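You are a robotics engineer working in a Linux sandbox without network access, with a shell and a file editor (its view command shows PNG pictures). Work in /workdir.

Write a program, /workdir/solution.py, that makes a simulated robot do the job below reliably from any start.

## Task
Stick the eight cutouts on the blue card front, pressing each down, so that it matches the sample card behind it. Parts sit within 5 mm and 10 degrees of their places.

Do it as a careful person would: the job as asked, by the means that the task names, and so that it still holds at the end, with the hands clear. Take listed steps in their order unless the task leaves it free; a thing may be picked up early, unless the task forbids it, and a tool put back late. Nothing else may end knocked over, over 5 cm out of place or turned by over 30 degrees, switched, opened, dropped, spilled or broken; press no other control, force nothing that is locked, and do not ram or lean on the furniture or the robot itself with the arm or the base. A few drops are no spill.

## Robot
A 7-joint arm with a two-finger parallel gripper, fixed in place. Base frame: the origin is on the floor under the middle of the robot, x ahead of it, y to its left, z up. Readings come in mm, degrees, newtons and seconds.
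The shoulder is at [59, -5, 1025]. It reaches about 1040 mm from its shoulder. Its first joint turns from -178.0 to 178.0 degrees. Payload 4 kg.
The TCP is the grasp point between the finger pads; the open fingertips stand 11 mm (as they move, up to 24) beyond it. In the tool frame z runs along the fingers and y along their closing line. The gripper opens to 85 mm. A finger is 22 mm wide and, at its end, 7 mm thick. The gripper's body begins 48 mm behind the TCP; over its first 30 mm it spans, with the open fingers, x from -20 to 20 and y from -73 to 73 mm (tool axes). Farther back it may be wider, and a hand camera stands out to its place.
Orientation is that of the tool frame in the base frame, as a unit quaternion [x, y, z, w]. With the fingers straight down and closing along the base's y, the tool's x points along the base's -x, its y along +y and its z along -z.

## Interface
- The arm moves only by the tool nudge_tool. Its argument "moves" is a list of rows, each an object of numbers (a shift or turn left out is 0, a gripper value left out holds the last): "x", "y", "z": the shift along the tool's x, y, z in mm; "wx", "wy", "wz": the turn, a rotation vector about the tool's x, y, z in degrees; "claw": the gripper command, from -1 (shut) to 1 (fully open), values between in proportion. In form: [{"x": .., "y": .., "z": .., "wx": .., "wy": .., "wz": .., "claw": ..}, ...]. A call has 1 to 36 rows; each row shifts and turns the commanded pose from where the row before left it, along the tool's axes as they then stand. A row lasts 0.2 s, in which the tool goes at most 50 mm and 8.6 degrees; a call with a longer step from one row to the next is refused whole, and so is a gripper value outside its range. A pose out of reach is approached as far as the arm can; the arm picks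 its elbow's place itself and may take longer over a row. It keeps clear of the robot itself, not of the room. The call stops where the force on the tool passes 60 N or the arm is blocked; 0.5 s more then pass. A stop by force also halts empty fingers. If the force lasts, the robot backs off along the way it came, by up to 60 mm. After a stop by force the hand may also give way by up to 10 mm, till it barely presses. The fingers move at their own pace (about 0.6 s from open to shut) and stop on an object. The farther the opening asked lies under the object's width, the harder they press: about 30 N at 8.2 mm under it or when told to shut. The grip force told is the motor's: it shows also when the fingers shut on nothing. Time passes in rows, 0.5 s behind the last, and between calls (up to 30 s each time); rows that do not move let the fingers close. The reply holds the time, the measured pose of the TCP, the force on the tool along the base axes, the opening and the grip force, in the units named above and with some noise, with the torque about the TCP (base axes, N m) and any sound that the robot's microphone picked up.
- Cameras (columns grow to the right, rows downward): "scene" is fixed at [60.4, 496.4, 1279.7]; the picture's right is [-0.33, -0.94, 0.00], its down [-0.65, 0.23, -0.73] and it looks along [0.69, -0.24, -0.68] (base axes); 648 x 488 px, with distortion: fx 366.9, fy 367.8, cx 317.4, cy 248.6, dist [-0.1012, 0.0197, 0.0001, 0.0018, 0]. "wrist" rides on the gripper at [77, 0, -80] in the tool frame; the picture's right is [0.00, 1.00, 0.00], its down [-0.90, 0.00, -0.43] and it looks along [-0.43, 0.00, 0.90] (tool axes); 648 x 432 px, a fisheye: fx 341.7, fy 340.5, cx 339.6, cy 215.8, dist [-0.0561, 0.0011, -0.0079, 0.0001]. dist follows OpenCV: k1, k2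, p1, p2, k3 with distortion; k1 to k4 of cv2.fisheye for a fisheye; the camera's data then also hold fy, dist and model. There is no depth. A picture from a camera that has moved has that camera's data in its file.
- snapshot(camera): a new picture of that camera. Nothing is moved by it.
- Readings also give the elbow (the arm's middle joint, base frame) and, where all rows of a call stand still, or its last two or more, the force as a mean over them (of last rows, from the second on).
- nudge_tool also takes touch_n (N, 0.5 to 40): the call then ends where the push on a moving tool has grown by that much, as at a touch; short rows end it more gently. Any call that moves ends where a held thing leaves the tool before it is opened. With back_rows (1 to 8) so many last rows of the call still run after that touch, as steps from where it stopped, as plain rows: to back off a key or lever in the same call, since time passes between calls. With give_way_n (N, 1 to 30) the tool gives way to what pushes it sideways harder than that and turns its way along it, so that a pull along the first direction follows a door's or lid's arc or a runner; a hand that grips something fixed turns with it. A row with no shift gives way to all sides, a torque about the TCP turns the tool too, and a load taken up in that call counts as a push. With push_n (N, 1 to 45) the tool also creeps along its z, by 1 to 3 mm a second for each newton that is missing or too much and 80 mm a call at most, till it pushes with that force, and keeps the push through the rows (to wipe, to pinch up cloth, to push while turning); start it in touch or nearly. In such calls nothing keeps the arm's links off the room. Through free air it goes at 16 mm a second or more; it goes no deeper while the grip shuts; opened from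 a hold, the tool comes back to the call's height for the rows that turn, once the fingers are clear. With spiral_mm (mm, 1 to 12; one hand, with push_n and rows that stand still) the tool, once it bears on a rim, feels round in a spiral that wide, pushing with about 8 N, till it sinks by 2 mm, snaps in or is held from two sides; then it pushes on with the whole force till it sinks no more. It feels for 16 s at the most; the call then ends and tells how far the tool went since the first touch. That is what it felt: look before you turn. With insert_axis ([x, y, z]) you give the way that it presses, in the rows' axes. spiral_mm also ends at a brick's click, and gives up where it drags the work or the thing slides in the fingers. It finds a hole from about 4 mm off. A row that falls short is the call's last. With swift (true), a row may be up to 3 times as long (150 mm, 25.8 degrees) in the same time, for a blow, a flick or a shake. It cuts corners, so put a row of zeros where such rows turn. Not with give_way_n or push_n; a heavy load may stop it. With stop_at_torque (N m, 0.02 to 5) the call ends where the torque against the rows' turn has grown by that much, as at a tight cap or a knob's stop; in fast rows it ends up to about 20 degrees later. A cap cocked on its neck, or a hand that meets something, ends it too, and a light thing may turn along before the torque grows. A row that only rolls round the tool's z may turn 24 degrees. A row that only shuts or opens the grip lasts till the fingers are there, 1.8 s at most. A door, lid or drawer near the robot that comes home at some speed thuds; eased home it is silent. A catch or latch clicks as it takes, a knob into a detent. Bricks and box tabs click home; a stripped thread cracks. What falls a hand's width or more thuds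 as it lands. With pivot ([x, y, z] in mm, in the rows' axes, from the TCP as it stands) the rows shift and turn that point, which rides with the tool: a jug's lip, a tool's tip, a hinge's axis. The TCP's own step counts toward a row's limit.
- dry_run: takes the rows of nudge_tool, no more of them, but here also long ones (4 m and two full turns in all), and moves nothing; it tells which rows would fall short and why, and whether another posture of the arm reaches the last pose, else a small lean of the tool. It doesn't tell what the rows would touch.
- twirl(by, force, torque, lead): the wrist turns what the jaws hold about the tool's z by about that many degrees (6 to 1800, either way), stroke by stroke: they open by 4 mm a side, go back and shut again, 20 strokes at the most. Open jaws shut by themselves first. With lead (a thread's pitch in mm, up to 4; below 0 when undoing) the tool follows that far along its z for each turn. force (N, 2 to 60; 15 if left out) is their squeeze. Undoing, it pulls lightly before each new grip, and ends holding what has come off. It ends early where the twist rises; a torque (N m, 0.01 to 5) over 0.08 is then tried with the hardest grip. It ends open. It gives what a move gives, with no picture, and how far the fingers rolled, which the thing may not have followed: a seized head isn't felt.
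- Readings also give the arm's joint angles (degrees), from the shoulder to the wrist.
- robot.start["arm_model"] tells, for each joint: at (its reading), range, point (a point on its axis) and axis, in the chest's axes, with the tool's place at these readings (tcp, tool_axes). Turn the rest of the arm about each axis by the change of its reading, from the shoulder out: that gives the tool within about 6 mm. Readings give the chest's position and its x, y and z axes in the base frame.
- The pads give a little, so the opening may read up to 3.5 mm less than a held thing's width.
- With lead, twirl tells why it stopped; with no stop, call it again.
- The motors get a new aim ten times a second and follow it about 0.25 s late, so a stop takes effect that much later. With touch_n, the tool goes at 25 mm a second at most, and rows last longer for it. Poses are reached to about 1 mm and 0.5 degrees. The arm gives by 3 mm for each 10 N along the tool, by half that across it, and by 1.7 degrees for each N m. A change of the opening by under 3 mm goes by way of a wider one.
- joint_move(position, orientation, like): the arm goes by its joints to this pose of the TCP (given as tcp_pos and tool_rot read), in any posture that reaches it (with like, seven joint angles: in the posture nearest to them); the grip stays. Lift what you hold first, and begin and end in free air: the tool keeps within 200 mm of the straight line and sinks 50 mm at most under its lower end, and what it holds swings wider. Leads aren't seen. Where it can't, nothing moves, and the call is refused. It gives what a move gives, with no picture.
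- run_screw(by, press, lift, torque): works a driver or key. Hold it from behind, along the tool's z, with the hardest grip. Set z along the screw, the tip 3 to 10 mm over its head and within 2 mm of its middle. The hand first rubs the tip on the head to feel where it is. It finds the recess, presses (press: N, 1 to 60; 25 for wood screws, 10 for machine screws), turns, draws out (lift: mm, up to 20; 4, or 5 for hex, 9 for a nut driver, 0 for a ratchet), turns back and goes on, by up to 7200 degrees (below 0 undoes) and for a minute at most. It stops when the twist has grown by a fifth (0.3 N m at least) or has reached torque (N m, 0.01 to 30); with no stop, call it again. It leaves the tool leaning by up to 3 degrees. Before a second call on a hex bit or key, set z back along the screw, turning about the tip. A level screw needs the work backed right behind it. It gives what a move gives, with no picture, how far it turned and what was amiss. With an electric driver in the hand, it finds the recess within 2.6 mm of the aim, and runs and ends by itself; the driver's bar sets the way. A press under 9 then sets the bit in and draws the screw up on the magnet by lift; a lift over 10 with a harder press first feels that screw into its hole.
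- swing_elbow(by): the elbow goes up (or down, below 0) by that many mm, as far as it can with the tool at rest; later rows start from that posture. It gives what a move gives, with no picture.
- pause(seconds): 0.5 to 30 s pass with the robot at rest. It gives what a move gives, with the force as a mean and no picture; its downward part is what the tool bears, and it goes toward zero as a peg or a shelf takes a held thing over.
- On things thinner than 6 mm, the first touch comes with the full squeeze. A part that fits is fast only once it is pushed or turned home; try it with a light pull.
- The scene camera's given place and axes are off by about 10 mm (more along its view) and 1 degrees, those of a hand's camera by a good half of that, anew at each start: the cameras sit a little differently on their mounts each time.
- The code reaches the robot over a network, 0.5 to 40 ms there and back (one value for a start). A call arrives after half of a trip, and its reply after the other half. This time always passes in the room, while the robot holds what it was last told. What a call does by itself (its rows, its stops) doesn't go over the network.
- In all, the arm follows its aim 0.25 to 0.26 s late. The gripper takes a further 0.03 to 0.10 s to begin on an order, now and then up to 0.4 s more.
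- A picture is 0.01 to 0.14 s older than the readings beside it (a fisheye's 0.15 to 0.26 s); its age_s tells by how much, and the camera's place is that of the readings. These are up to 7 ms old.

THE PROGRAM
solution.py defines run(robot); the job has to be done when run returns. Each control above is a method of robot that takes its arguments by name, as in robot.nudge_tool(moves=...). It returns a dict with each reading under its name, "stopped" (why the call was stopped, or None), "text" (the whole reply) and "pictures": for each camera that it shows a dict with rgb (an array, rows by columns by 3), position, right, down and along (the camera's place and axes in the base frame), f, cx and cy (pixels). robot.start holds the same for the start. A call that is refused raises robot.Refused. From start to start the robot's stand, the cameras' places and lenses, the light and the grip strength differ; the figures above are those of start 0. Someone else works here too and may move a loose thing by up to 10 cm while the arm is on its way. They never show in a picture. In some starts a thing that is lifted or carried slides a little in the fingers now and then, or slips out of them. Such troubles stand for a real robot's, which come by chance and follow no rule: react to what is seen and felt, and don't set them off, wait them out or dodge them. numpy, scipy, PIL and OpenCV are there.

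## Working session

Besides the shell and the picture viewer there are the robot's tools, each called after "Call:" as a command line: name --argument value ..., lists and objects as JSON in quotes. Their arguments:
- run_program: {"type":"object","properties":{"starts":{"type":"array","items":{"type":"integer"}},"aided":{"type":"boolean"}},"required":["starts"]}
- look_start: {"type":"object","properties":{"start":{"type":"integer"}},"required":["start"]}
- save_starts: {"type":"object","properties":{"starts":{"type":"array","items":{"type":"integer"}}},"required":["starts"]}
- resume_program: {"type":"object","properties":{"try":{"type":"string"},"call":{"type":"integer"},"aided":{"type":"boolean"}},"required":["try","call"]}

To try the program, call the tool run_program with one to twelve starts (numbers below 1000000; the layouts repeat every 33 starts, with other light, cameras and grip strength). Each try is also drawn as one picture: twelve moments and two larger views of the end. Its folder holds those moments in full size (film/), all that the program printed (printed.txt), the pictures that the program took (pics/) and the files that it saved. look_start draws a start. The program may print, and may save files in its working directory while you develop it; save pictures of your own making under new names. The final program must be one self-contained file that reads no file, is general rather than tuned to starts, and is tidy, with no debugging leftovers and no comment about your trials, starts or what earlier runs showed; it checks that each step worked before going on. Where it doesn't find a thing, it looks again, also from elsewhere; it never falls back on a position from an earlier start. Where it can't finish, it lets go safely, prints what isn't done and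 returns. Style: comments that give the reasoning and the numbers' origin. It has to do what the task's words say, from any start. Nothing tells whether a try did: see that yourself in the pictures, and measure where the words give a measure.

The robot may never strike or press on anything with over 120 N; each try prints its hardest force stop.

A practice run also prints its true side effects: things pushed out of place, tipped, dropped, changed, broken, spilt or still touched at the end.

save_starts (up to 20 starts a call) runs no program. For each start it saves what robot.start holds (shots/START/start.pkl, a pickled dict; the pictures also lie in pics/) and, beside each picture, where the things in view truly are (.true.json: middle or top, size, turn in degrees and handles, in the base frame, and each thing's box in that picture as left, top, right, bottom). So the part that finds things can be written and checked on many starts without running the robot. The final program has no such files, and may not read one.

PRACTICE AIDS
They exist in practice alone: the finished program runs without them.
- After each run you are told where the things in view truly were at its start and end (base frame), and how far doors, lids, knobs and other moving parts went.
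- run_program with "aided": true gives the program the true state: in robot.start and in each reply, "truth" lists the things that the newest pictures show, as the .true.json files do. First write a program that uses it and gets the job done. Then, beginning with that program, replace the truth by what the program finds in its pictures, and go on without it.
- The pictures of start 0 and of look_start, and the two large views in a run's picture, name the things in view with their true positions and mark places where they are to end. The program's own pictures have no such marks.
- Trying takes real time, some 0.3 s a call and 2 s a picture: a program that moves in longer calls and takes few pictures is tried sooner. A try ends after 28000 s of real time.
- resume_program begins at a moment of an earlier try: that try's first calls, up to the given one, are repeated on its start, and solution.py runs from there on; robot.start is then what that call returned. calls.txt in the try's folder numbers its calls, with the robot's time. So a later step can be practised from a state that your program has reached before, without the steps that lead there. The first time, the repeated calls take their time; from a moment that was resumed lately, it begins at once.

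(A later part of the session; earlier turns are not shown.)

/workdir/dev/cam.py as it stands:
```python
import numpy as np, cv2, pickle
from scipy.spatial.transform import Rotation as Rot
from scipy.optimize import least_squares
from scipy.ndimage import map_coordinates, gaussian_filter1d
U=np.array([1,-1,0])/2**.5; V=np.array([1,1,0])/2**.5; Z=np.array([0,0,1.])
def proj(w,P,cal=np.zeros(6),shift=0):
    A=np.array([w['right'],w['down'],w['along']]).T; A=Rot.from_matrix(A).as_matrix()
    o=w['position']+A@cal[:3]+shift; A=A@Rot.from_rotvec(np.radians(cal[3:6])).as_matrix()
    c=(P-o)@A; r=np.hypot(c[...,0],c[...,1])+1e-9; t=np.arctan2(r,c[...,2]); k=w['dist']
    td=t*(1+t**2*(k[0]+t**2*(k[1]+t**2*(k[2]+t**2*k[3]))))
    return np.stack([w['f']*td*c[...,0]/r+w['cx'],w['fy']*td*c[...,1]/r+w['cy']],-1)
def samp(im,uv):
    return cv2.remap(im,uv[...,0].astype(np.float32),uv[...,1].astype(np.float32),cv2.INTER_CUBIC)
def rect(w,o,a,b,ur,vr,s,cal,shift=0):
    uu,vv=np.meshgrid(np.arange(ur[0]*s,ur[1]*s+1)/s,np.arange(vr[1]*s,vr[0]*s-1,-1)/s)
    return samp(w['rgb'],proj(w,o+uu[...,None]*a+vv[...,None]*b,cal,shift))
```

```bash
cd /workdir; cat > dev/rect1.py <<'E'
import sys; sys.path.insert(0,'/workdir/dev')
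from cam import *
L=pickle.load(open('/workdir/runs/005_start3/log.pkl','rb')); c0,y,views=pickle.load(open('/workdir/dev/ba3.pkl','rb'))
cal=y[4:10]; c=c0+y[:3]; W=lambda i:L[i]['pictures']['wrist']
S=8
ims=[rect(W(i),c,U,V,(-95,95),(-70,70),S,cal,y[12+3*m:15+3*m]).astype(np.float32) for m,i in enumerate(views) if i in (2,3,4,5,14)]
g=[(im[...,1]/cv2.GaussianBlur(im[...,1],(0,0),12).clip(1)) for im in ims]
g=np.median(g,0); card=np.clip((g-.85)/.2*255,0,255).astype(np.uint8)
cv2.imwrite('/workdir/dev/card.png',card)
# parts
P={'sand':(-215,-45,[17,18],82,20),'wave':(215,-45,[22,23],82,20),'body':(190,35,[24,22,26],42,34),'weed':(280,35,[25],14,30),'fish':(-170,30,[20],22,16),'shell':(-260,30,[19],28,24),'greet':(-215,100,[21],36,14),'sea':(215,110,[26],16,16)}
print(len(L))
for n,(u,v,vs,a,b) in P.items():
    for k,i in enumerate(vs):
        i-=1
        cv2.imwrite(f'/workdir/dev/p_{n}{k}.png',rect(W(i),c+u*U+v*V+11*Z,U,V,(-a,a),(-b,b),S,cal)[...,::-1])
canvas=np.zeros((1150,1900,3),np.uint8)
for f,x,yy in (('sand0',0,0),('sand1',0,0),('wave0',0,330),('body0',0,600),('weed0',1340,0),('fish0',1340,500),('shell0',700,680),('greet0',1200,800),('sea0',1600,0)):
    im=cv2.imread(f'/workdir/dev/p_{f}.png'); canvas[yy:yy+im.shape[0],x:x+im.shape[1]]=im
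cv2.imwrite('/workdir/pics/a.png',canvas)
E
python3 dev/rect1.py
```

```text
26
```

View /workdir/pics/a.png

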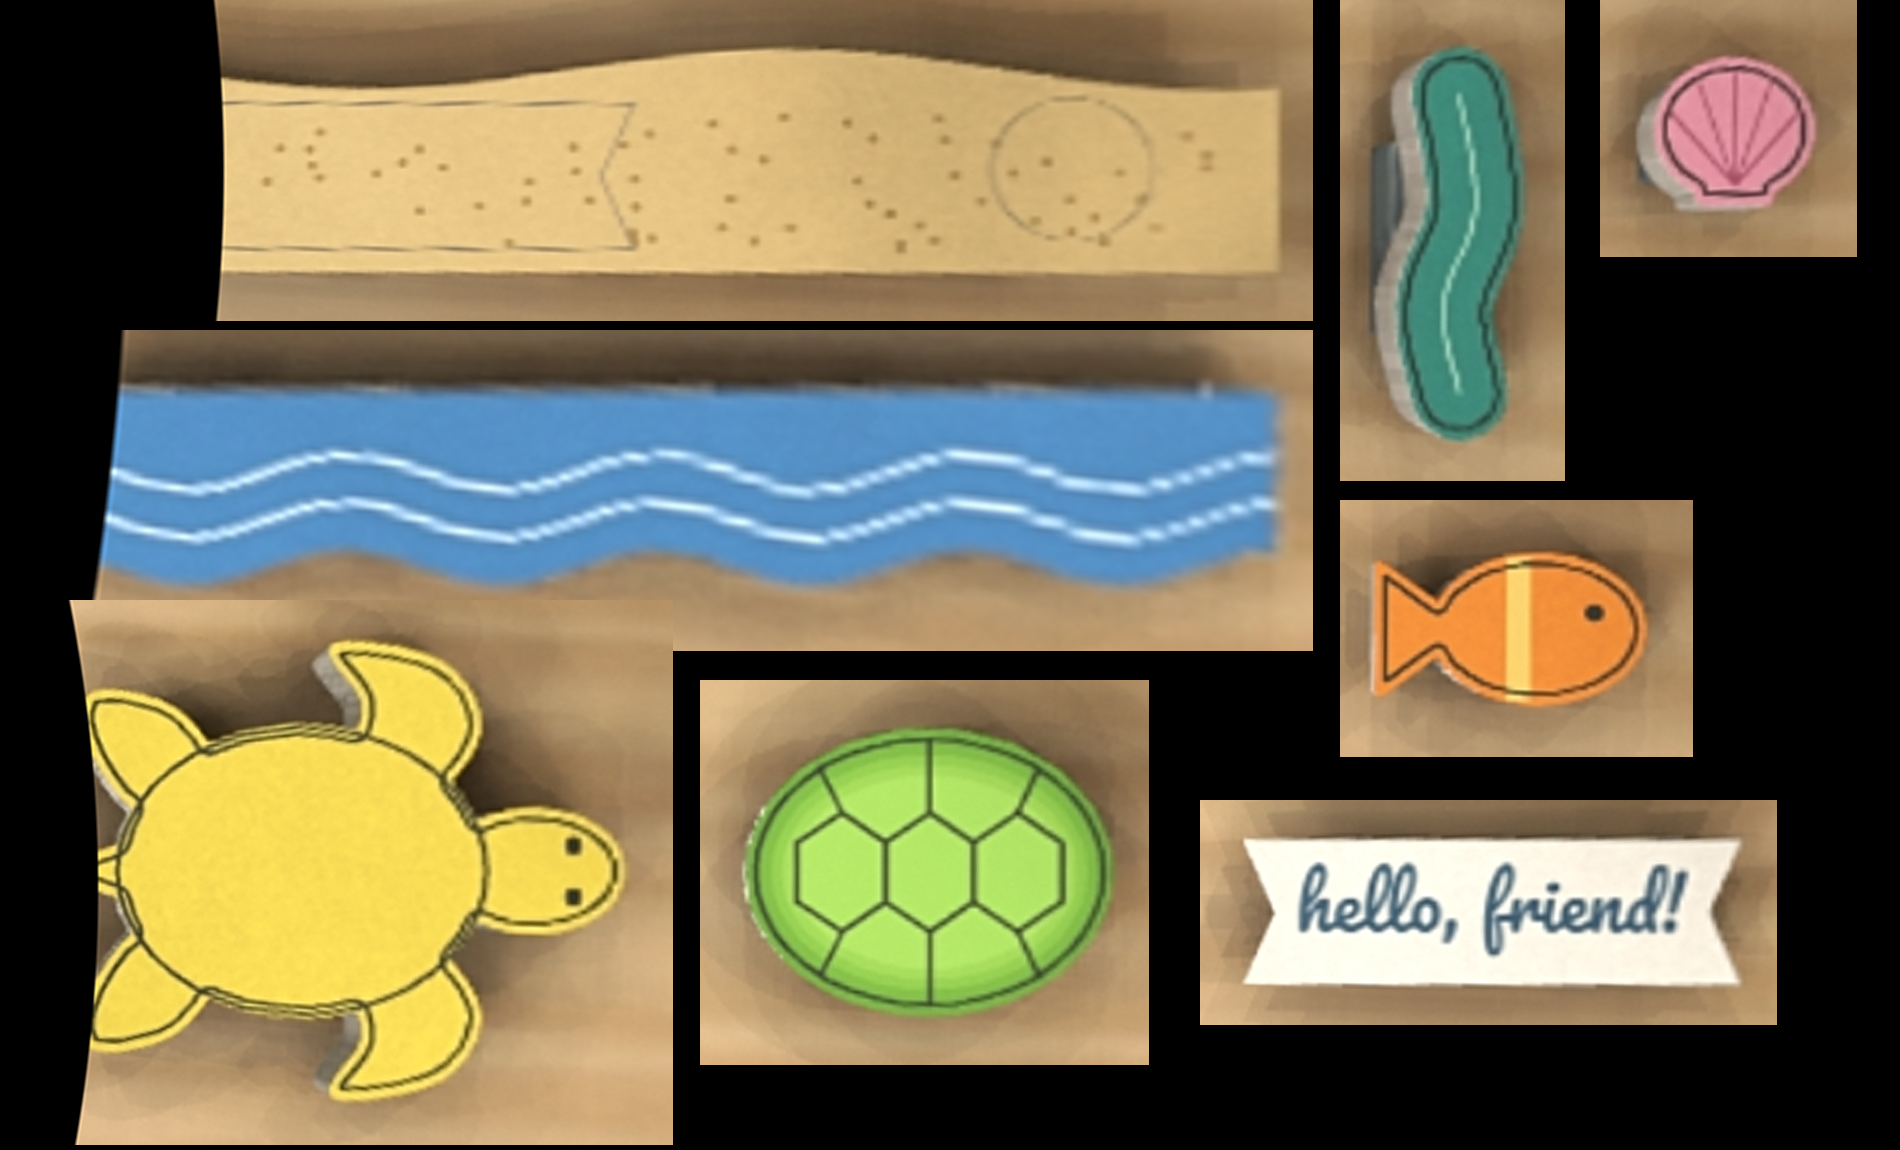

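View /workdir/dev/card.png

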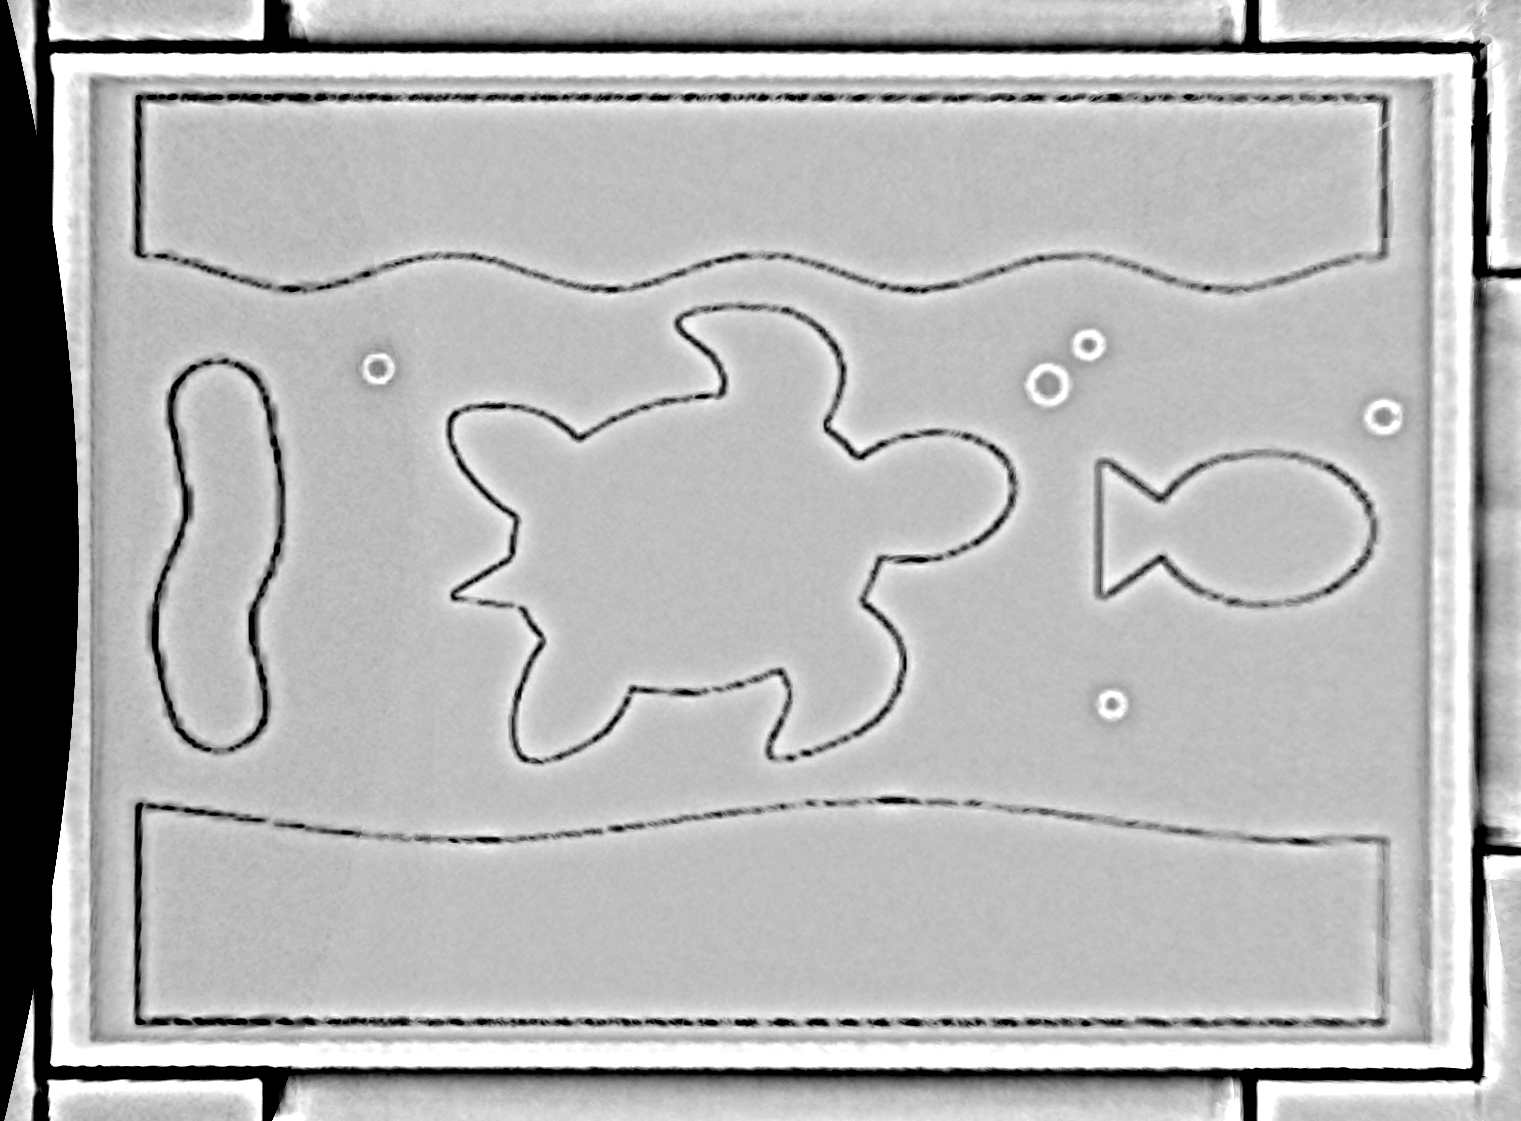

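```bash
cd /workdir; cat > dev/shapes.py <<'E'
import sys; sys.path.insert(0,'/workdir/dev')
from cam import *
card=cv2.imread('/workdir/dev/card.png',0)
from scipy import ndimage as ni
def region(seed):
    m=cv2.dilate((card<165).astype(np.uint8),np.ones((3,3),np.uint8))
    lab,_=ni.label(1-m); r=ni.binary_fill_holes(lab==lab[seed[1],seed[0]])
    r=ni.distance_transform_edt(~r)<=4
    c=max(cv2.findContours(r.astype(np.uint8),cv2.RETR_EXTERNAL,cv2.CHAIN_APPROX_NONE)[0],key=len)[:,0].astype(float)
    return np.c_[c[:,0]/8-95,70-c[:,1]/8]
out={}
for n,s in dict(weed=(220,550),body=(700,550),fish=(1260,530),wave=(700,180),sand=(700,930)).items():
    p=region(s)
    if n=='body':
        best=None
        for a in np.arange(8,16,.25):
            R=Rot.from_euler('z',a,degrees=True).as_matrix()[:2,:2]; q=p@R; m=(q.min(0)+q.max(0))/2; q=q-m
            from scipy.spatial import cKDTree
            e=cKDTree(q).query(q*[1,-1])[0].mean()
            if best is None or e<best[0]: best=(e,a,R@m,q)
        print('body',best[:3]); q=best[3]
    else:
        m=(p.min(0)+p.max(0))/2; q=p-m; print(n,m)
    print('  size',np.ptp(q,axis=0))
    ap=cv2.approxPolyDP((q*100).astype(np.int32)[:,None],22,True)[:,0]/100
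    if n in('body','fish'): print('  ',[tuple(np.round(x,1).tolist()) for x in ap if x[1]>-.8])
    if n=='weed': print('  ',[tuple(np.round(x,1).tolist()) for x in ap])
# seashell
im=cv2.imread('/workdir/dev/p_sea0.png').astype(float); m=ni.binary_fill_holes((im[...,2]-im[...,1]>45)&(im[...,0]>im[...,1]-5)); m=ni.binary_fill_holes(ni.binary_closing(m,iterations=4))
c=max(cv2.findContours(m.astype(np.uint8),cv2.RETR_EXTERNAL,cv2.CHAIN_APPROX_NONE)[0],key=len)[:,0].astype(float); p=np.c_[c[:,0]/8-16,16-c[:,1]/8]; mm=(p.min(0)+p.max(0))/2; print('sea',mm,np.ptp(p,axis=0)); q=p-mm
print([tuple(np.round(x,1).tolist()) for x in cv2.approxPolyDP((q*100).astype(np.int32)[:,None],22,True)[:,0]/100])
E
python3 dev/shapes.py
cat > dev/samp.py <<'E'
import sys; sys.path.insert(0,'/workdir/dev')
from cam import *
L=pickle.load(open('/workdir/runs/005_start3/log.pkl','rb')); c0,y,views=pickle.load(open('/workdir/dev/ba3.pkl','rb'))
cal=y[4:10]; c=c0+y[:3]; W=lambda i:L[i]['pictures']['wrist']
# plane sweep on the sample
def R_(i,d,t,s=2):
    b=V*np.cos(np.radians(t))+Z*np.sin(np.radians(t)); n=np.cross(U,b)
    return rect(W(i),c+155*V+60*Z+d*n,U,b,(-100,100),(-75,75),s,cal).astype(np.float32)
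best=[]
for t in range(40,71,3):
    for d in range(-24,20,2):
        a=R_(0,d,t,1); b=R_(9,d,t,1); m=(a.sum(2)>0)&(b.sum(2)>0); m[:20]=0;m[-20:]=0;m[:,:15]=0;m[:,-15:]=0
        best.append((np.corrcoef(a[m].ravel(),b[m].ravel())[0,1],t,d))
best.sort(reverse=True); print(best[:8]); _,t,d=best[0]
cv2.imwrite('/workdir/pics/a.png',np.vstack([np.hstack([R_(i,d,t,4.5) for i in r]) for r in ((0,6),(9,15))])[...,::-1])
E
python3 dev/samp.py
```

```text
weed [-67.875    0.5625]
  size [15.25  48.375]
   [(-0.5, 24.2), (-3.6, 22.7), (-5.2, 20.3), (-5.2, 15.9), (-4.6, 15.2), (-4.2, 12.9), (-4.2, 9.6), (-3.2, 8.3), (-3.2, 4.8), (-4.2, 3.4), (-4.5, 1.1), (-5.0, 0.7), (-5.6, -1.2), (-6.6, -2.7), (-6.6, -5.1), (-7.5, -6.4), (-7.6, -11.3), (-6.8, -12.4), (-6.5, -16.3), (-5.6, -19.2), (-4.6, -20.6), (-4.4, -21.7), (-2.6, -23.2), (-1.4, -23.6), (-0.8, -24.2), (1.0, -24.2), (2.5, -23.6), (4.5, -22.1), (5.9, -19.6), (5.0, -13.4), (4.1, -11.7), (4.1, -6.4), (5.1, -4.8), (5.4, -3.3), (6.1, -2.4), (7.2, 0.7), (7.6, 7.8), (7.2, 13.1), (6.8, 13.9), (6.4, 17.8), (5.5, 20.3), (4.5, 21.9), (3.1, 23.2), (0.9, 24.2)]
body (np.float64(8.901157563569164), np.float64(8.0), array([ 0.17404404, -0.0292559 ]))
  size [194.10529093 150.89482468]
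   [(96.8, 50.4), (96.0, 51.0), (92.1, 51.2), (90.4, 51.8), (89.5, 51.7), (-78.4, 75.4), (-79.2, 75.2), (-79.7, 73.5), (-79.5, 71.4), (-82.3, 53.4), (-82.2, 44.1), (-82.7, 32.7), (-83.6, 21.7), (-85.4, 8.2), (93.3, 21.8), (93.1, 22.7), (94.5, 31.7), (94.5, 33.3), (95.0, 34.9), (94.8, 35.4), (95.4, 37.7), (95.6, 41.4), (96.8, 47.0), (96.6, 47.4), (97.0, 49.6)]
fish [59.4375  3.9375]
  size [34.125 18.875]
   [(17.1, 1.1), (16.3, 2.1), (15.9, 3.4), (14.3, 5.6), (11.7, 7.3), (7.3, 9.1), (2.7, 9.4), (-2.6, 8.4), (-5.9, 6.6), (-8.9, 3.4), (-10.1, 3.6), (-16.2, 8.2), (-17.1, 7.4)]
wave [ 0.3125 46.    ]
  size [155.375  24.25 ]
sand [0.25 0.  ]
  size [178.5  127.75]
sea [ 0.75  -0.375] [19.75 18.5 ]
[(-4.2, 8.4), (-7.2, 6.6), (-9.2, 3.5), (-9.9, 1.2), (-9.9, -1.0), (-9.5, -2.5), (-8.0, -5.1), (-5.0, -7.6), (-4.2, -9.0), (-3.5, -9.2), (3.9, -9.1), (4.6, -8.6), (5.0, -7.6), (7.9, -5.1), (9.2, -2.9), (9.9, -0.5), (9.9, 1.0), (9.2, 3.5), (8.0, 5.5), (6.5, 7.0), (3.2, 8.8), (-1.0, 9.2)]
[(np.float64(0.8427704219186064), 46, 10), (np.float64(0.8395123750416866), 46, 8), (np.float64(0.8385270220159545), 49, 6), (np.float64(0.8359437496531635), 49, 8), (np.float64(0.8310610354600416), 43, 10), (np.float64(0.8297442141632891), 43, 12), (np.float64(0.827072141460055), 52, 4), (np.float64(0.8267165124188794), 43, 6)][ WARN:0@5.065] global loadsave.cpp:1063 imwrite_ Unsupported depth image for selected encoder is fallbacked to CV_8U.
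```

View /workdir/pics/a.png

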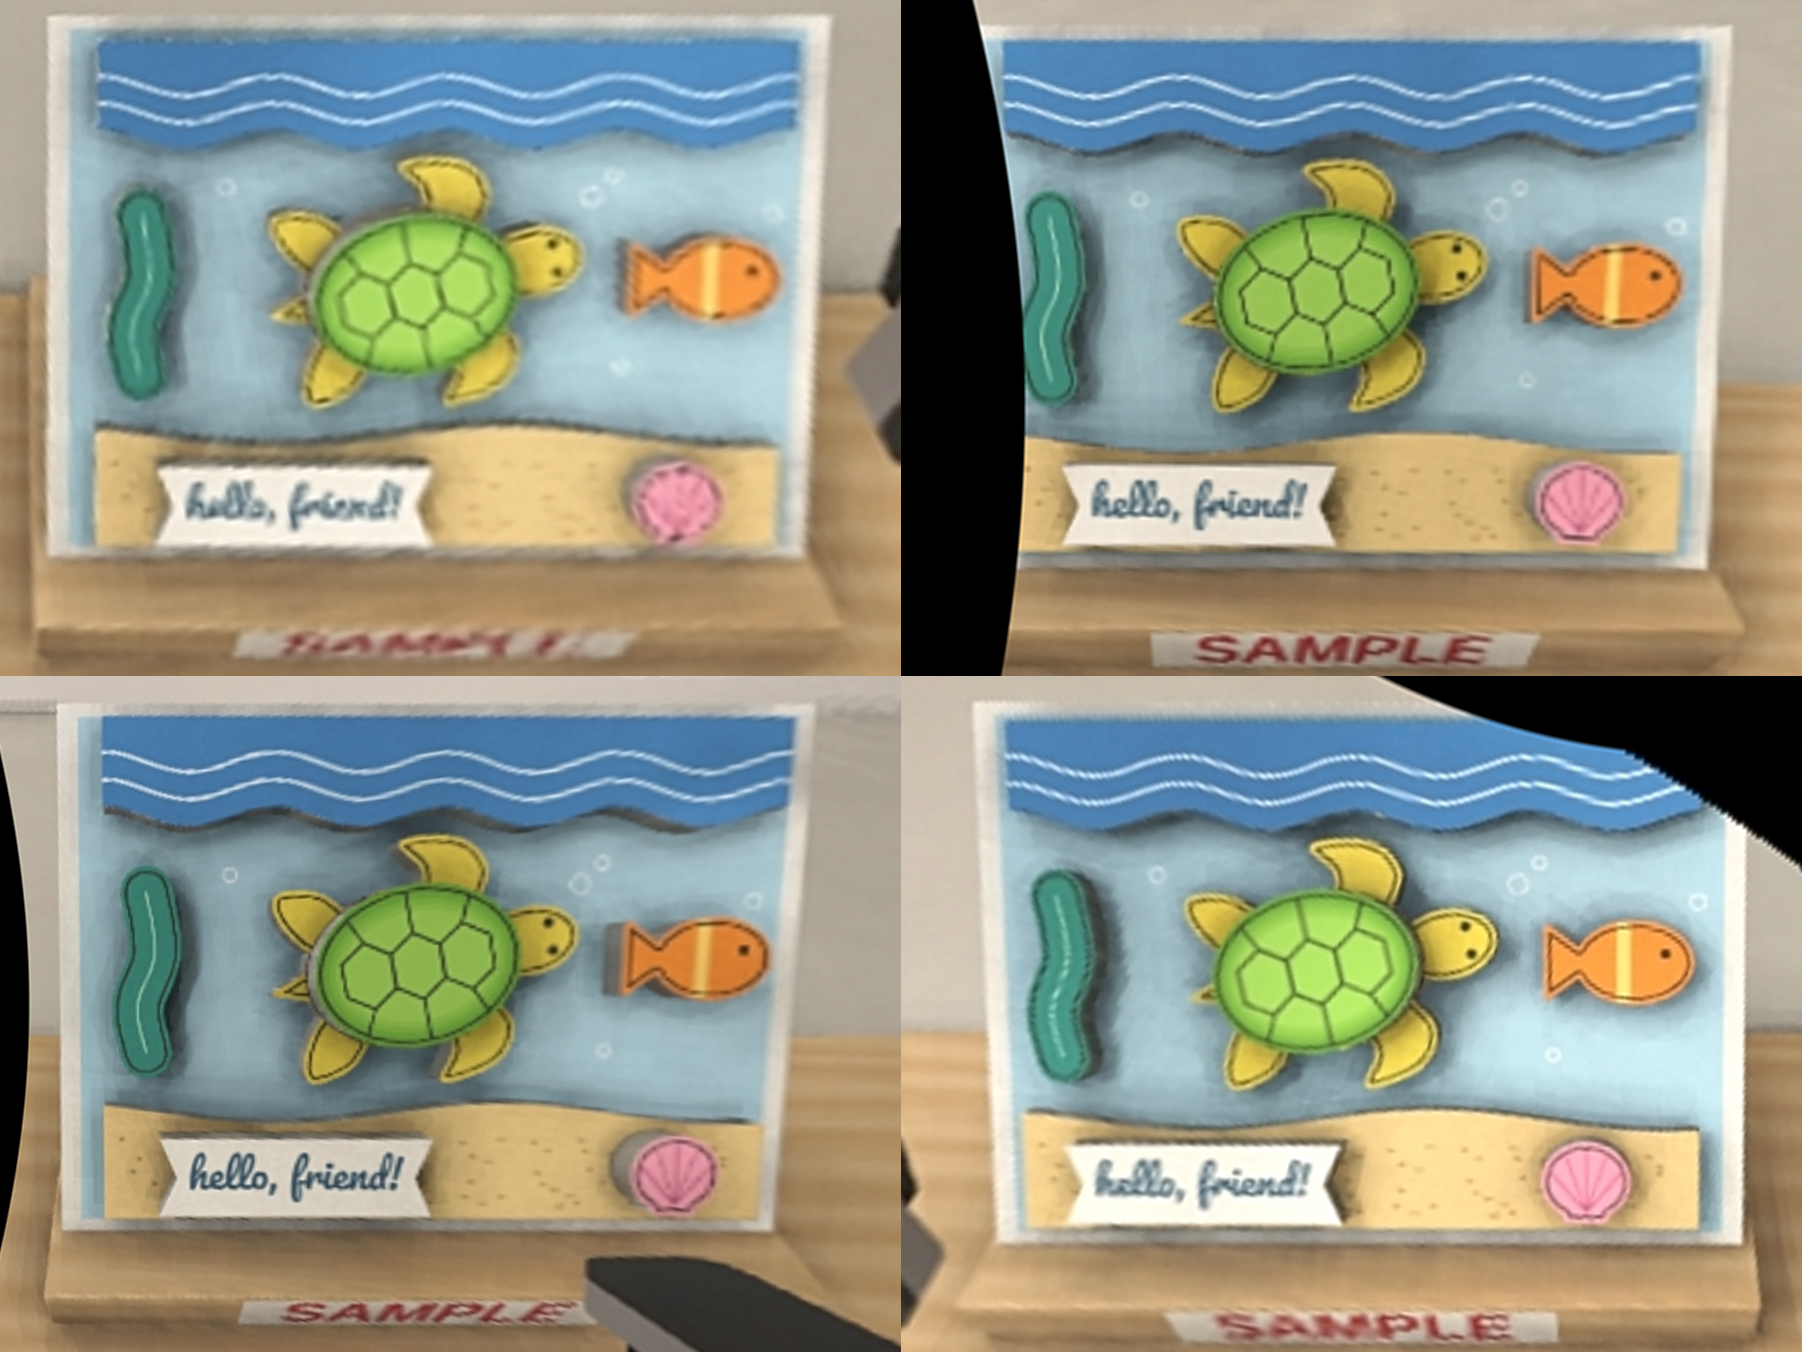

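```bash
cd /workdir; sed -i 's/card<165).astype(np.uint8),np.ones((3,3)/card<172).astype(np.uint8),np.ones((7,7)/; s/~r)<=4/~r)<=6.5/' dev/shapes.py; python3 dev/shapes.py | cut -c1-900 | grep -A2 -E "^body|^sand"
```

```text
body (np.float64(8.909578936624227), np.float64(8.0), array([ 0.17888633, -0.06371057]))
  size [194.10529093 150.75163749]
   [(-79.4, 75.1), (-79.7, 73.7), (-79.4, 71.9), (-82.3, 53.4), (-82.4, 37.1), (-84.1, 17.3), (-86.2, 3.3), (91.0, 8.6), (92.0, 14.0), (94.5, 33.4), (94.8, 33.9), (94.8, 35.5), (95.4, 37.8), (95.2, 38.2), (96.8, 47.0), (96.6, 47.4), (97.0, 49.7), (96.7, 50.6), (95.8, 51.0), (92.3, 51.2), (90.2, 51.8), (87.0, 52.0), (85.0, 52.5), (64.6, 55.4), (63.1, 55.3), (53.1, 57.0), (-78.7, 75.4)]
--
sand [  0.25   -43.9375]
  size [155.5    27.875]
sea [ 0.75  -0.375] [19.75 18.5 ]
```

```bash
cd /workdir; sed -i 's/body=(700,550)/body=(700,560)/; s/lab,_=ni.label(1-m);/lab,_=ni.label(1-m); print(seed,lab[seed[1],seed[0]]);/' dev/shapes.py; python3 - <<'E'
import cv2,numpy as np
from scipy import ndimage as ni
from scipy.spatial import cKDTree
from scipy.spatial.transform import Rotation as Rot
card=cv2.imread('/workdir/dev/card.png',0)
# dark ridge pixels round the turtle
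sub=np.zeros_like(card,bool); sub[298:775,430:1030]=True
yy,xx=np.where(sub&(card<140)); p=np.c_[xx/8-95.25,70-yy/8]
best=None
for a in np.arange(8,16,.25):
    R=Rot.from_euler('z',a,degrees=True).as_matrix()[:2,:2]; q=p@R; m=(q.min(0)+q.max(0))/2; q=q-m
    e=cKDTree(q).query(q*[1,-1])[0].mean()
    if best is None or e<best[0]: best=(e,a,R@m,q)
print(best[:3],np.ptp(best[3],axis=0)); q=best[3]; q=np.vstack([q,q*[1,-1]])
im=np.zeros((1300,1600),np.uint8); im[(650-q[:,1]*20).astype(int),(800+q[:,0]*20).astype(int)]=255
im=cv2.morphologyEx(im,cv2.MORPH_CLOSE,cv2.getStructuringElement(2,(15,15)))
f=ni.binary_fill_holes(im); f=ni.distance_transform_edt(f)>7; f=ni.gaussian_filter(f*1.,3)>.5
c=max(cv2.findContours(f.astype(np.uint8),cv2.RETR_EXTERNAL,cv2.CHAIN_APPROX_NONE)[0],key=len)
ap=cv2.approxPolyDP(c,5,True)[:,0]; ap=np.c_[(ap[:,0]-800)/20,(650-ap[:,1])/20]
print([tuple(np.round(x,1).tolist()) for x in ap if x[1]>-.8])
E
```

```text
(np.float64(0.0692134434084908), np.float64(12.0), array([-3.627466  ,  2.93064099])) [72.2889528  57.95283871]
[(35.1, 2.8), (33.8, 4.4), (31.5, 6.2), (27.2, 7.6), (23.4, 7.8), (17.4, 6.8), (14.2, 11.1), (17.4, 16.4), (17.8, 18.1), (17.4, 20.7), (16.2, 23.1), (14.3, 25.1), (12.6, 26.2), (10.2, 27.2), (2.6, 28.6), (-0.0, 28.4), (-1.2, 27.8), (-1.2, 26.9), (-0.4, 25.3), (1.6, 23.2), (2.7, 21.2), (2.8, 19.2), (2.3, 18.0), (1.7, 17.6), (-5.0, 18.4), (-11.8, 17.5), (-14.9, 16.4), (-16.4, 16.2), (-20.3, 20.3), (-22.9, 21.4), (-26.8, 22.5), (-29.0, 22.6), (-30.9, 22.3), (-31.6, 21.5), (-32.0, 20.2), (-31.3, 15.4), (-28.8, 10.8), (-26.2, 7.5), (-28.0, 3.2), (-35.6, 0.4), (-35.8, -0.1), (35.7, -0.7)]
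```

```bash
cd /workdir; cat > dev/aided.py <<'E'
import numpy as np, cv2, pickle
from scipy.spatial.transform import Rotation as Rot
U=np.array([1,-1,0])/2**.5; V=np.array([1,1,0])/2**.5; Z=np.array([0,0,1.])
def Rz(a): return Rot.from_euler('z',a,degrees=True).as_matrix()
def ori(h,t=0,roll=0):
    return Rz(h)@Rot.from_euler('x',roll,degrees=True).as_matrix()@np.diag([-1.,1,-1])@Rot.from_euler('y',t,degrees=True).as_matrix()
def tip(w): return 24.15-57+np.sqrt(57**2-((w-12)/2)**2)
class Arm:
    def __init__(s,robot):
        s.robot=robot; s.take(robot.start); s.log=[]; s.ang=np.array([0.,0,0])
    def take(s,r):
        s.r=r; s.p=np.array(r['tcp_pos'],float); s.R=Rot.from_quat(r['tool_rot']).as_matrix(); return r
    def go(s,p,ang=None,w=None,step=35.,still=0,**kw):
        p=np.array(p,float); ang=s.ang if ang is None else np.array(ang,float)
        n=int(max(1,np.ceil(np.linalg.norm(p-s.p)/step),np.ceil(np.abs(ang-s.ang).sum()/7.5)))
        rows=[]; p0,R0=s.p,s.R
        for i in range(1,n+1):
            p1=s.p+(p-s.p)*i/n; R1=ori(*(s.ang+(ang-s.ang)*i/n))
            d=R0.T@(p1-p0); rv=Rot.from_matrix(R0.T@R1).as_rotvec(degrees=True)
            rows.append(dict(zip(('x','y','z','wx','wy','wz'),map(float,np.r_[d,rv])))); p0,R0=p1,R1
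        rows+=[{'x':0.} for _ in range(still)]
        if w is not None: rows[0]['claw']=float(np.clip(w/42.5-1,-1,1))
        for i in range(0,len(rows),36):
            r=s.take(s.robot.nudge_tool(moves=rows[i:i+36],**kw))
            if 'out of reach' in r['text']: print('SHORT',r['text'])
            if r['stopped']:
                if 'touch_n' not in kw: print('STOP',r['stopped'])
                break
        s.ang=ang
        return r
    def grip(s,w): return s.take(s.robot.nudge_tool(moves=[{'claw':float(np.clip(w/42.5-1,-1,1))}]))
    def snap(s,tag,cam='wrist'):
        r=s.robot.snapshot(camera=cam); s.log.append(dict(r,p=s.p,R=s.R,w=s.r['gripper_width'],tag=tag)); return {t['name']:t for t in r['truth']}
PARTS=[('sand bank cutout',(0,-44,0,0),0,26.5),('wave cutout',(0,46,0,0),0,22),('turtle body cutout',(-3.6,2.9,12,0),-90,72),('seaweed cutout',(-68,.5,0,0),-90,15),
('fish cutout',(59.3,4,0,0),0,19),('turtle shell cutout',(-8.5,1.9,12,6),0,36),('greeting cutout',(-33.4,-46,0,6),0,18),('seashell cutout',(52,-45,0,6),-90,20)]
def f(t): return (t['centre'],t['yaw'],t['tilt']) if t else None
def run(robot):
    a=Arm(robot)
    T={t['name']:t for t in robot.start['truth']}
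    c=(np.array(T['wave cutout']['centre'])+np.array(T['sand bank cutout']['centre']))/2+45*V; c[2]=751
    p=c+200*Z-50*U; az=np.degrees(np.arctan2(p[1],p[0]-60))
    a.take(robot.joint_move(position=list(p),orientation=list(Rot.from_matrix(ori(-45)).as_quat()),like=[az,35,0,70,0,75,180-az-45])); a.ang=np.array([-45.,0,0])
    a.go(p,still=2); T.update(a.snap('card'))
    for h,off in ((-90,(-10,10)),(-135,(0,0)),(-180,(10,10)),(-225,(10,0))):
        a.go(c+110*Z+off[0]*U+off[1]*V,(h,0,0),still=2); a.snap('cal')
    a.go(c+150*Z,(-45,0,0))
    R=ori(-45,15,-40); a.go(c+200*Z+20*V-25*U-R@np.array([77,0,-80.]),(-45,15,-40),still=2); a.snap('sample')
    R=ori(-45,15,40); a.go(c+200*Z+20*V-25*U-R@np.array([77,0,-80.]),(-45,15,40),still=2); a.snap('sample')
    a.go(c+150*Z,(-45,0,0))
    for name,(tu,tv,ta,tz),ga,w in PARTS:
        def plan():
            t=T[name]; P=np.array(t['centre'])-3*Z; h=t['yaw']+ga
            for tilt in range(0,30):
                for hh in (h,h-180):
                    R=ori(hh,tilt); xg=-min(7,tilt*.7)
                    tcp=P-R@np.array([xg,0,tip(w)]); low=(tcp+R@np.array([-11,0,tip(w)]))[2]; tcp[2]+=P[2]+.8-low
                    if np.linalg.norm(tcp+50*Z-309.5*R[:,2]-[60,0,1025])<722: return P,hh,tilt,tcp,t['yaw']
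        P,h,tilt,tcp,yaw=plan()
        a.go(np.r_[tcp[:2],a.p[2]]*[1,1,0]+(tcp[2]+50)*Z,(h,tilt,0),w=min(85,w+16),still=2); T.update(a.snap(name+' hover'))
        P,h,tilt,tcp,yaw=plan(); print(name,f(T[name]),'h',h,'tilt',tilt)
        a.go(tcp+20*Z,(h,tilt,0),still=2); T.update(a.snap(name+' low'))
        r=a.go(tcp,step=5,touch_n=5,still=0); print('  down',np.round(a.p-tcp,1),r['stopped'])
        r=a.go(tcp,still=1); print('  fix',np.round(a.p-tcp,1))
        r=a.grip(w-9); print('  grip',r['gripper_width'],r['finger_force'],r['ft_force'],np.round(a.p-tcp,1)); g=a.p.copy()
        r=a.go(g+35*Z,step=10,still=2); t=a.snap(name+' lifted'); print('  lifted',r['gripper_width'],r['finger_force'],f(t.get(name)),np.round(a.p-g,1))
        d=-45+ta-yaw; Q=c+tu*U+tv*V+tz*Z; put=Q+Rz(d)@(g-P)
        a.go(np.r_[put[:2],a.p[2]],(h+d,tilt,0),still=1)
        r=a.go(put+15*Z,still=2); t=a.snap(name+' over'); print('  over',r['gripper_width'],f(t.get(name)),'want',np.round(Q+18*Z,1),np.round(a.p-put,1))
        r=a.go(put-4*Z,step=2,touch_n=4); print('  touch',np.round(a.p-put,1),r['ft_force'],bool(r['stopped']))
        r=a.grip(min(85,r['gripper_width']+8)); print('  open',r['gripper_width'],r['ft_force'],[l for l in r['text'].split('\n') if 'sound' in l or 'heard' in l])
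        a.go(a.p+30*Z,step=10,still=2); t=a.snap(name+' released'); print('  released',f(t.get(name)))
        for du in ((0,-55,55) if name[:4] in('sand','wave') else (0,)):
            S=Q+du*U+(6+tip(0))*Z
            a.go(S+10*Z,(h+d,0,0),w=0,still=3)
            r=a.go(S-4*Z,step=2,touch_n=3); z=a.p[2]-S[2]
            r=a.take(robot.nudge_tool(moves=[{'x':0}]*8,push_n=12)); print('  press',round(z,1),r['mean force'] if 'mean force' in r else r['ft_force'])
            a.go(S+12*Z)
        a.go(a.p+30*Z,w=85,still=3); t=a.snap(name+' pressed'); T.update(t); print('  pressed',f(t.get(name)),'want',np.round(Q+3*Z,1))
    a.go(c+130*Z,(-45,0,0),still=2); a.snap('end')
    pickle.dump(a.log,open('log.pkl','wb'))
E
cp dev/aided.py solution.py
```

```text
(no output)
```

Call:
run_program --starts '[4]' --aided true

```text
start 4: the program crashed; ended at 19 s after 15 calls; force stops 0; side effects: none; picture: runs/006_start4/film.png
truly, at the start (base frame, mm): sand bank cutout middle [431.0, 339.0, 759.0], turned -45.0 degrees; wave cutout middle [735.0, 35.0, 759.0], turned -45.0 degrees; turtle body cutout middle [774.0, 110.0, 759.0], turned -45.0 degrees; seaweed cutout middle [838.0, 46.0, 759.0], turned -45.0 degrees; fish cutout middle [516.0, 361.0, 759.0], turned -45.0 degrees; turtle shell cutout middle [453.0, 424.0, 759.0], turned -45.0 degrees; greeting cutout middle [534.0, 442.0, 759.0], turned -45.0 degrees; seashell cutout middle [845.0, 145.0, 759.0], turned -45.0 degrees
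truly, at the end (base frame, mm): sand bank cutout middle [431.0, 339.0, 759.0], turned -45.0 degrees; wave cutout middle [735.0, 35.0, 759.0], turned -45.0 degrees; turtle body cutout middle [774.0, 110.0, 759.0], turned -45.0 degrees; seaweed cutout middle [838.0, 46.0, 759.0], turned -45.0 degrees; fish cutout middle [516.0, 361.0, 759.0], turned -45.0 degrees; turtle shell cutout middle [453.0, 424.0, 759.0], turned -45.0 degrees; greeting cutout middle [534.0, 442.0, 759.0], turned -45.0 degrees; seashell cutout middle [845.0, 145.0, 759.0], turned -45.0 degrees; blue card front middle [615.0, 219.0, 750.0], turned -45.0 degrees; card project board middle [651.0, 255.0, 748.0], turned -45.0 degrees; sample card middle [724.0, 328.0, 807.0], turned -45.0 degrees
SHORT time: 18.9
tcp_pos: [606.3, 186.1, 884.1]
tool_rot: [0.391, 0.892, -0.166, -0.155]
ft_force: [0.2, -0.5, 0.2]
moment: [0.0, 0.0, -0.02]
gripper_width: 85.1
finger_force: 0.1
joint angles: [20.2, 71.6, 4.6, 17.5, -2.0, 117.1, 114.4]
elbow: [435.2, 132.1, 1157.8]
out of reach, approached as far as the arm can: row 6 (row 6: joint 6 at its end (1 is at the shoulder); short by 6.0 mm and 6.0 degrees)
joints allow a turn about the tool's z of: [290.0, -60.0]
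chest position: [0.2, -0.0, 1024.8]
chest axes: [[1.0, 0.0, 0.0], [0.0, 1.0, 0.0], [0.0, 0.0, 1.0]]
Traceback (most recent call last):
  File "solution.py", line 48, in run
    R=ori(-45,15,40); a.go(c+200*Z+20*V-25*U-R@np.array([77,0,-80.]),(-45,15,40),still=2); a.snap('sample')
                      ~~~~^^^^^^^^^^^^^^^^^^^^^^^^^^^^^^^^^^^^^^^^^^^^^^^^^^^^^^^^^^^^^^^
  File "solution.py", line 24, in go
    r=s.take(s.robot.nudge_tool(moves=rows[i:i+36],**kw))
             ~~~~~~~~~~~~~~~~~~^^^^^^^^^^^^^^^^^^^^^^^^^
Refused: row 1 steps farther than a row can; nothing moved
```

```bash
cd /workdir; sed -i '/R=ori(-45,15,-40)/d' dev/aided.py; cp dev/aided.py solution.py
```

```text
(no output)
```

Call:
run_program --starts '[4]' --aided true

```text
start 4: the program ran to its end; ended at 260 s after 209 calls; force stops 0; side effects: none; picture: runs/007_start4/film.png
truly, at the start (base frame, mm): sand bank cutout middle [431.0, 339.0, 759.0], turned -45.0 degrees; wave cutout middle [735.0, 35.0, 759.0], turned -45.0 degrees; turtle body cutout middle [774.0, 110.0, 759.0], turned -45.0 degrees; seaweed cutout middle [838.0, 46.0, 759.0], turned -45.0 degrees; fish cutout middle [516.0, 361.0, 759.0], turned -45.0 degrees; turtle shell cutout middle [453.0, 424.0, 759.0], turned -45.0 degrees; greeting cutout middle [534.0, 442.0, 759.0], turned -45.0 degrees; seashell cutout middle [845.0, 145.0, 759.0], turned -45.0 degrees
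truly, at the end (base frame, mm): sand bank cutout middle [586.0, 189.0, 754.0], turned -45.0 degrees; wave cutout middle [648.0, 251.0, 754.0], turned -46.0 degrees; turtle body cutout middle [617.0, 225.0, 754.0], turned -34.0 degrees; seaweed cutout middle [567.0, 266.0, 754.0], turned -26.0 degrees; fish cutout middle [659.0, 179.0, 754.0], turned -45.0 degrees; turtle shell cutout middle [609.0, 227.0, 760.0], turned -33.0 degrees; greeting cutout middle [559.0, 211.0, 760.0], turned -45.0 degrees; seashell cutout middle [620.0, 151.0, 760.0], turned -44.0 degrees; blue card front middle [616.0, 219.0, 750.0], turned -45.0 degrees; card project board middle [651.0, 255.0, 748.0], turned -45.0 degrees; sample card middle [725.0, 328.0, 807.0], turned -45.0 degrees
.0, 769.0], -27.0, 4) want [567.1 267.3 769. ] [ 0.5 -0.7 15.4]
  touch [ 0.2 -0.4  0.4] [-0.9, -0.1, 0.3] True
  open 20.3 [0.8, 1.2, -0.2] []
  released ([567.0, 266.0, 754.0], -27.0, 0)
  press -0.0 [-2.86, -0.89, 11.09]
  pressed ([567.0, 266.0, 754.0], -27.0, 0) want [567.1 267.3 754. ]
fish cutout ([516.0, 361.0, 759.0], -45.0, 0) h -45.0 tilt 0
  down [ 0.2  0.6 -0.1] None
  fix [ 0.   0.7 -0.2]
  grip 19.1 31.1 [0.4, 0.1, 0.1] [-0.5 -0.2 -0.2]
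  lifted 19.1 31.5 ([516.0, 361.0, 795.0], -45.0, 2) [ 0.4 -0.4 35. ]
  over 19.1 ([658.0, 181.0, 770.0], -45.0, 2) want [659.6 179.7 769. ] [-0.5  1.3 15.6]
  touch [ 0.2 -0.4 -0.3] [-0.4, -0.3, 0.6] True
  open 27.0 [-1.1, 0.1, 0.8] []
  released ([659.0, 179.0, 754.0], -45.0, 0)
  press 0.1 [-4.16, -1.75, 10.74]
  pressed ([659.0, 179.0, 754.0], -45.0, 0) want [659.6 179.7 754. ]
turtle shell cutout ([453.0, 424.0, 759.0], -45.0, 0) h -45.0 tilt 0
  down [-0.3  0.   0.4] None
  fix [-0.6 -0.3  0.1]
  grip 35.9 36.2 [-0.6, 0.0, -0.3] [-0.2 -0.3  0.4]
  lifted 35.9 36.6 ([452.0, 425.0, 795.0], -46.0, 2) [ 0.5  0.2 35.1]
  over 35.9 ([608.0, 227.0, 775.0], -33.0, 2) want [610.2 226.2 775. ] [-0.6 -0.  14.5]
  touch [-0.   0.7 -0.1] [-0.1, -0.2, 0.5] True
  open 43.7 [-0.1, 0.4, 0.1] []
  released ([609.0, 228.0, 760.0], -33.0, 0)
  press -0.0 [-4.19, -1.9, 10.99]
  pressed ([609.0, 228.0, 760.0], -33.0, 0) want [610.2 226.2 760. ]
greeting cutout ([534.0, 442.0, 759.0], -45.0, 0) h -45.0 tilt 0
  down [0.2 0.4 0.7] None
  fix [0.2 0.4 0.7]
  grip 18.1 32.9 [-0.5, 0.5, -0.4] [0.2 0.4 0.6]
  lifted 18.1 32.7 ([534.0, 443.0, 794.0], -46.0, 1) [-0.8  0.4 34.9]
  over 18.1 ([559.0, 210.0, 775.0], -45.0, 0) want [558.7 209.9 775. ] [-0.6 -0.  14.7]
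  touch [ 0.2  0.8 -0.5] [0.8, 0.0, 0.9] True
  open 25.9 [-0.2, -0.4, -0.2] []
  released ([559.0, 211.0, 760.0], -45.0, 0)
  press 0.1 [-3.55, -1.73, 10.85]
  pressed ([559.0, 211.0, 760.0], -45.0, 0) want [558.7 209.9 760. ]
seashell cutout ([845.0, 145.0, 759.0], -45.0, 0) h -135.0 tilt 20
  down [0.7 0.1 0.4] None
  fix [-0.4  0.8  0.4]
  grip 20.1 27.7 [-1.0, 0.5, 0.1] [-0.4  0.8  0.5]
  lifted 20.1 27.4 ([845.0, 145.0, 794.0], -45.0, 4) [ 0.5 -0.7 34.4]
  over 20.1 ([619.0, 151.0, 776.0], -45.0, 4) want [619.8 150.2 775. ] [-0.5 -0.1 15.2]
  touch [ 1.1  0.5 -0.4] [0.1, -0.2, 1.8] True
  open 27.8 [0.1, -0.6, -0.7] []
  released ([620.0, 151.0, 760.0], -44.0, 0)
  press 0.1 [-4.24, -1.17, 10.78]
  pressed ([620.0, 151.0, 760.0], -44.0, 0) want [619.8 150.2 760. ]
```

```bash
cd /workdir; head -42 runs/007_start4/printed.txt; python3 - <<'E'
import pickle,cv2,numpy as np
L=pickle.load(open('runs/007_start4/log.pkl','rb'))
ims=[cv2.resize(r['pictures']['wrist']['rgb'][...,::-1],None,fx=.5,fy=.5,interpolation=cv2.INTER_AREA) for r in L[6:54]]
cv2.imwrite('pics/a.png',np.vstack([np.hstack(ims[i:i+6]) for i in range(0,len(ims),6)]))
E
```

```text
sand bank cutout ([431.0, 339.0, 759.0], -45.0, 0) h -45.0 tilt 0
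  down [ 0.2  1.1 -0.3] None
  fix [-0.2  0.2  1.2]
  grip 27.9 33.3 [0.5, -0.2, 0.3] [-0.2  0.2  1.2]
  lifted 27.9 33.2 ([431.0, 339.0, 795.0], -45.0, 4) [ 0.   0.3 34.9]
  over 27.9 ([584.0, 187.0, 771.0], -45.0, 4) want [583.7 187.7 769. ] [-0.  -0.5 16.6]
  touch [ 0.9  0.5 -0.4] [0.0, -0.1, 0.0] True
  open 35.9 [-0.1, 0.3, 0.2] []
  released ([585.0, 189.0, 754.0], -45.0, 0)
  press -0.1 [-4.07, -1.37, 10.97]
  press -0.2 [-3.55, -1.7, 11.44]
  press -0.1 [-4.24, -1.25, 11.08]
  pressed ([585.0, 189.0, 754.0], -45.0, 0) want [583.7 187.7 754. ]
wave cutout ([735.0, 35.0, 759.0], -45.0, 0) h -45.0 tilt 0
  down [ 0.3  0.  -0.5] None
  fix [ 0.3  0.2 -0.3]
  grip 22.6 32.4 [0.6, -0.8, -0.8] [0.1 0.3 0.3]
  lifted 22.6 32.3 ([735.0, 35.0, 796.0], -46.0, 4) [ 0.1  0.6 35.2]
  over 22.6 ([647.0, 250.0, 770.0], -46.0, 4) want [647.3 251.3 769. ] [ 0.2 -0.8 14.2]
  touch [ 0.2  0.3 -0.8] [0.0, 0.8, 0.5] True
  open 31.0 [0.4, 1.1, 0.4] []
  released ([648.0, 251.0, 754.0], -46.0, 0)
  press 0.2 [-4.49, -2.11, 11.0]
  press 0.1 [-4.32, -2.46, 10.93]
  press -0.1 [-4.68, -1.45, 10.35]
  pressed ([648.0, 251.0, 754.0], -46.0, 0) want [647.3 251.3 754. ]
turtle body cutout ([774.0, 110.0, 759.0], -45.0, 0) h -135.0 tilt 3
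  down [-0.2  0.5 -1.2] None
  fix [ 0.2 -0.6  0.5]
  grip 71.7 28.9 [0.6, 0.2, -0.5] [ 0.3 -0.6  0.9]
  lifted 71.7 29.3 ([774.0, 110.0, 794.0], -45.0, 2) [ 0.1  0.8 34.4]
  over 71.7 ([614.0, 223.0, 770.0], -33.0, 2) want [614.3 223.4 769. ] [-0.4 -0.1 15.1]
  touch [0.9 0.  0.5] [-0.8, -0.2, -0.4] True
  open 80.3 [0.5, 0.3, -0.5] []
  released ([617.0, 225.0, 754.0], -34.0, 0)
  press -0.1 [-4.43, -1.7, 11.09]
  pressed ([617.0, 225.0, 754.0], -34.0, 0) want [614.3 223.4 754. ]
seaweed cutout ([838.0, 46.0, 759.0], -45.0, 0) h -135.0 tilt 17
  down [ 0.8  0.5 -0.5] None
  fix [-0.2 -0.8 -0.1]
  grip 12.7 22.8 [-0.9, -1.0, 2.3] [ 0.1 -1.1  1.4]
  lifted 12.7 22.6 ([837.0, 45.0, 793.0], -29.0, 6) [-0.6  0.7 34.1]
```

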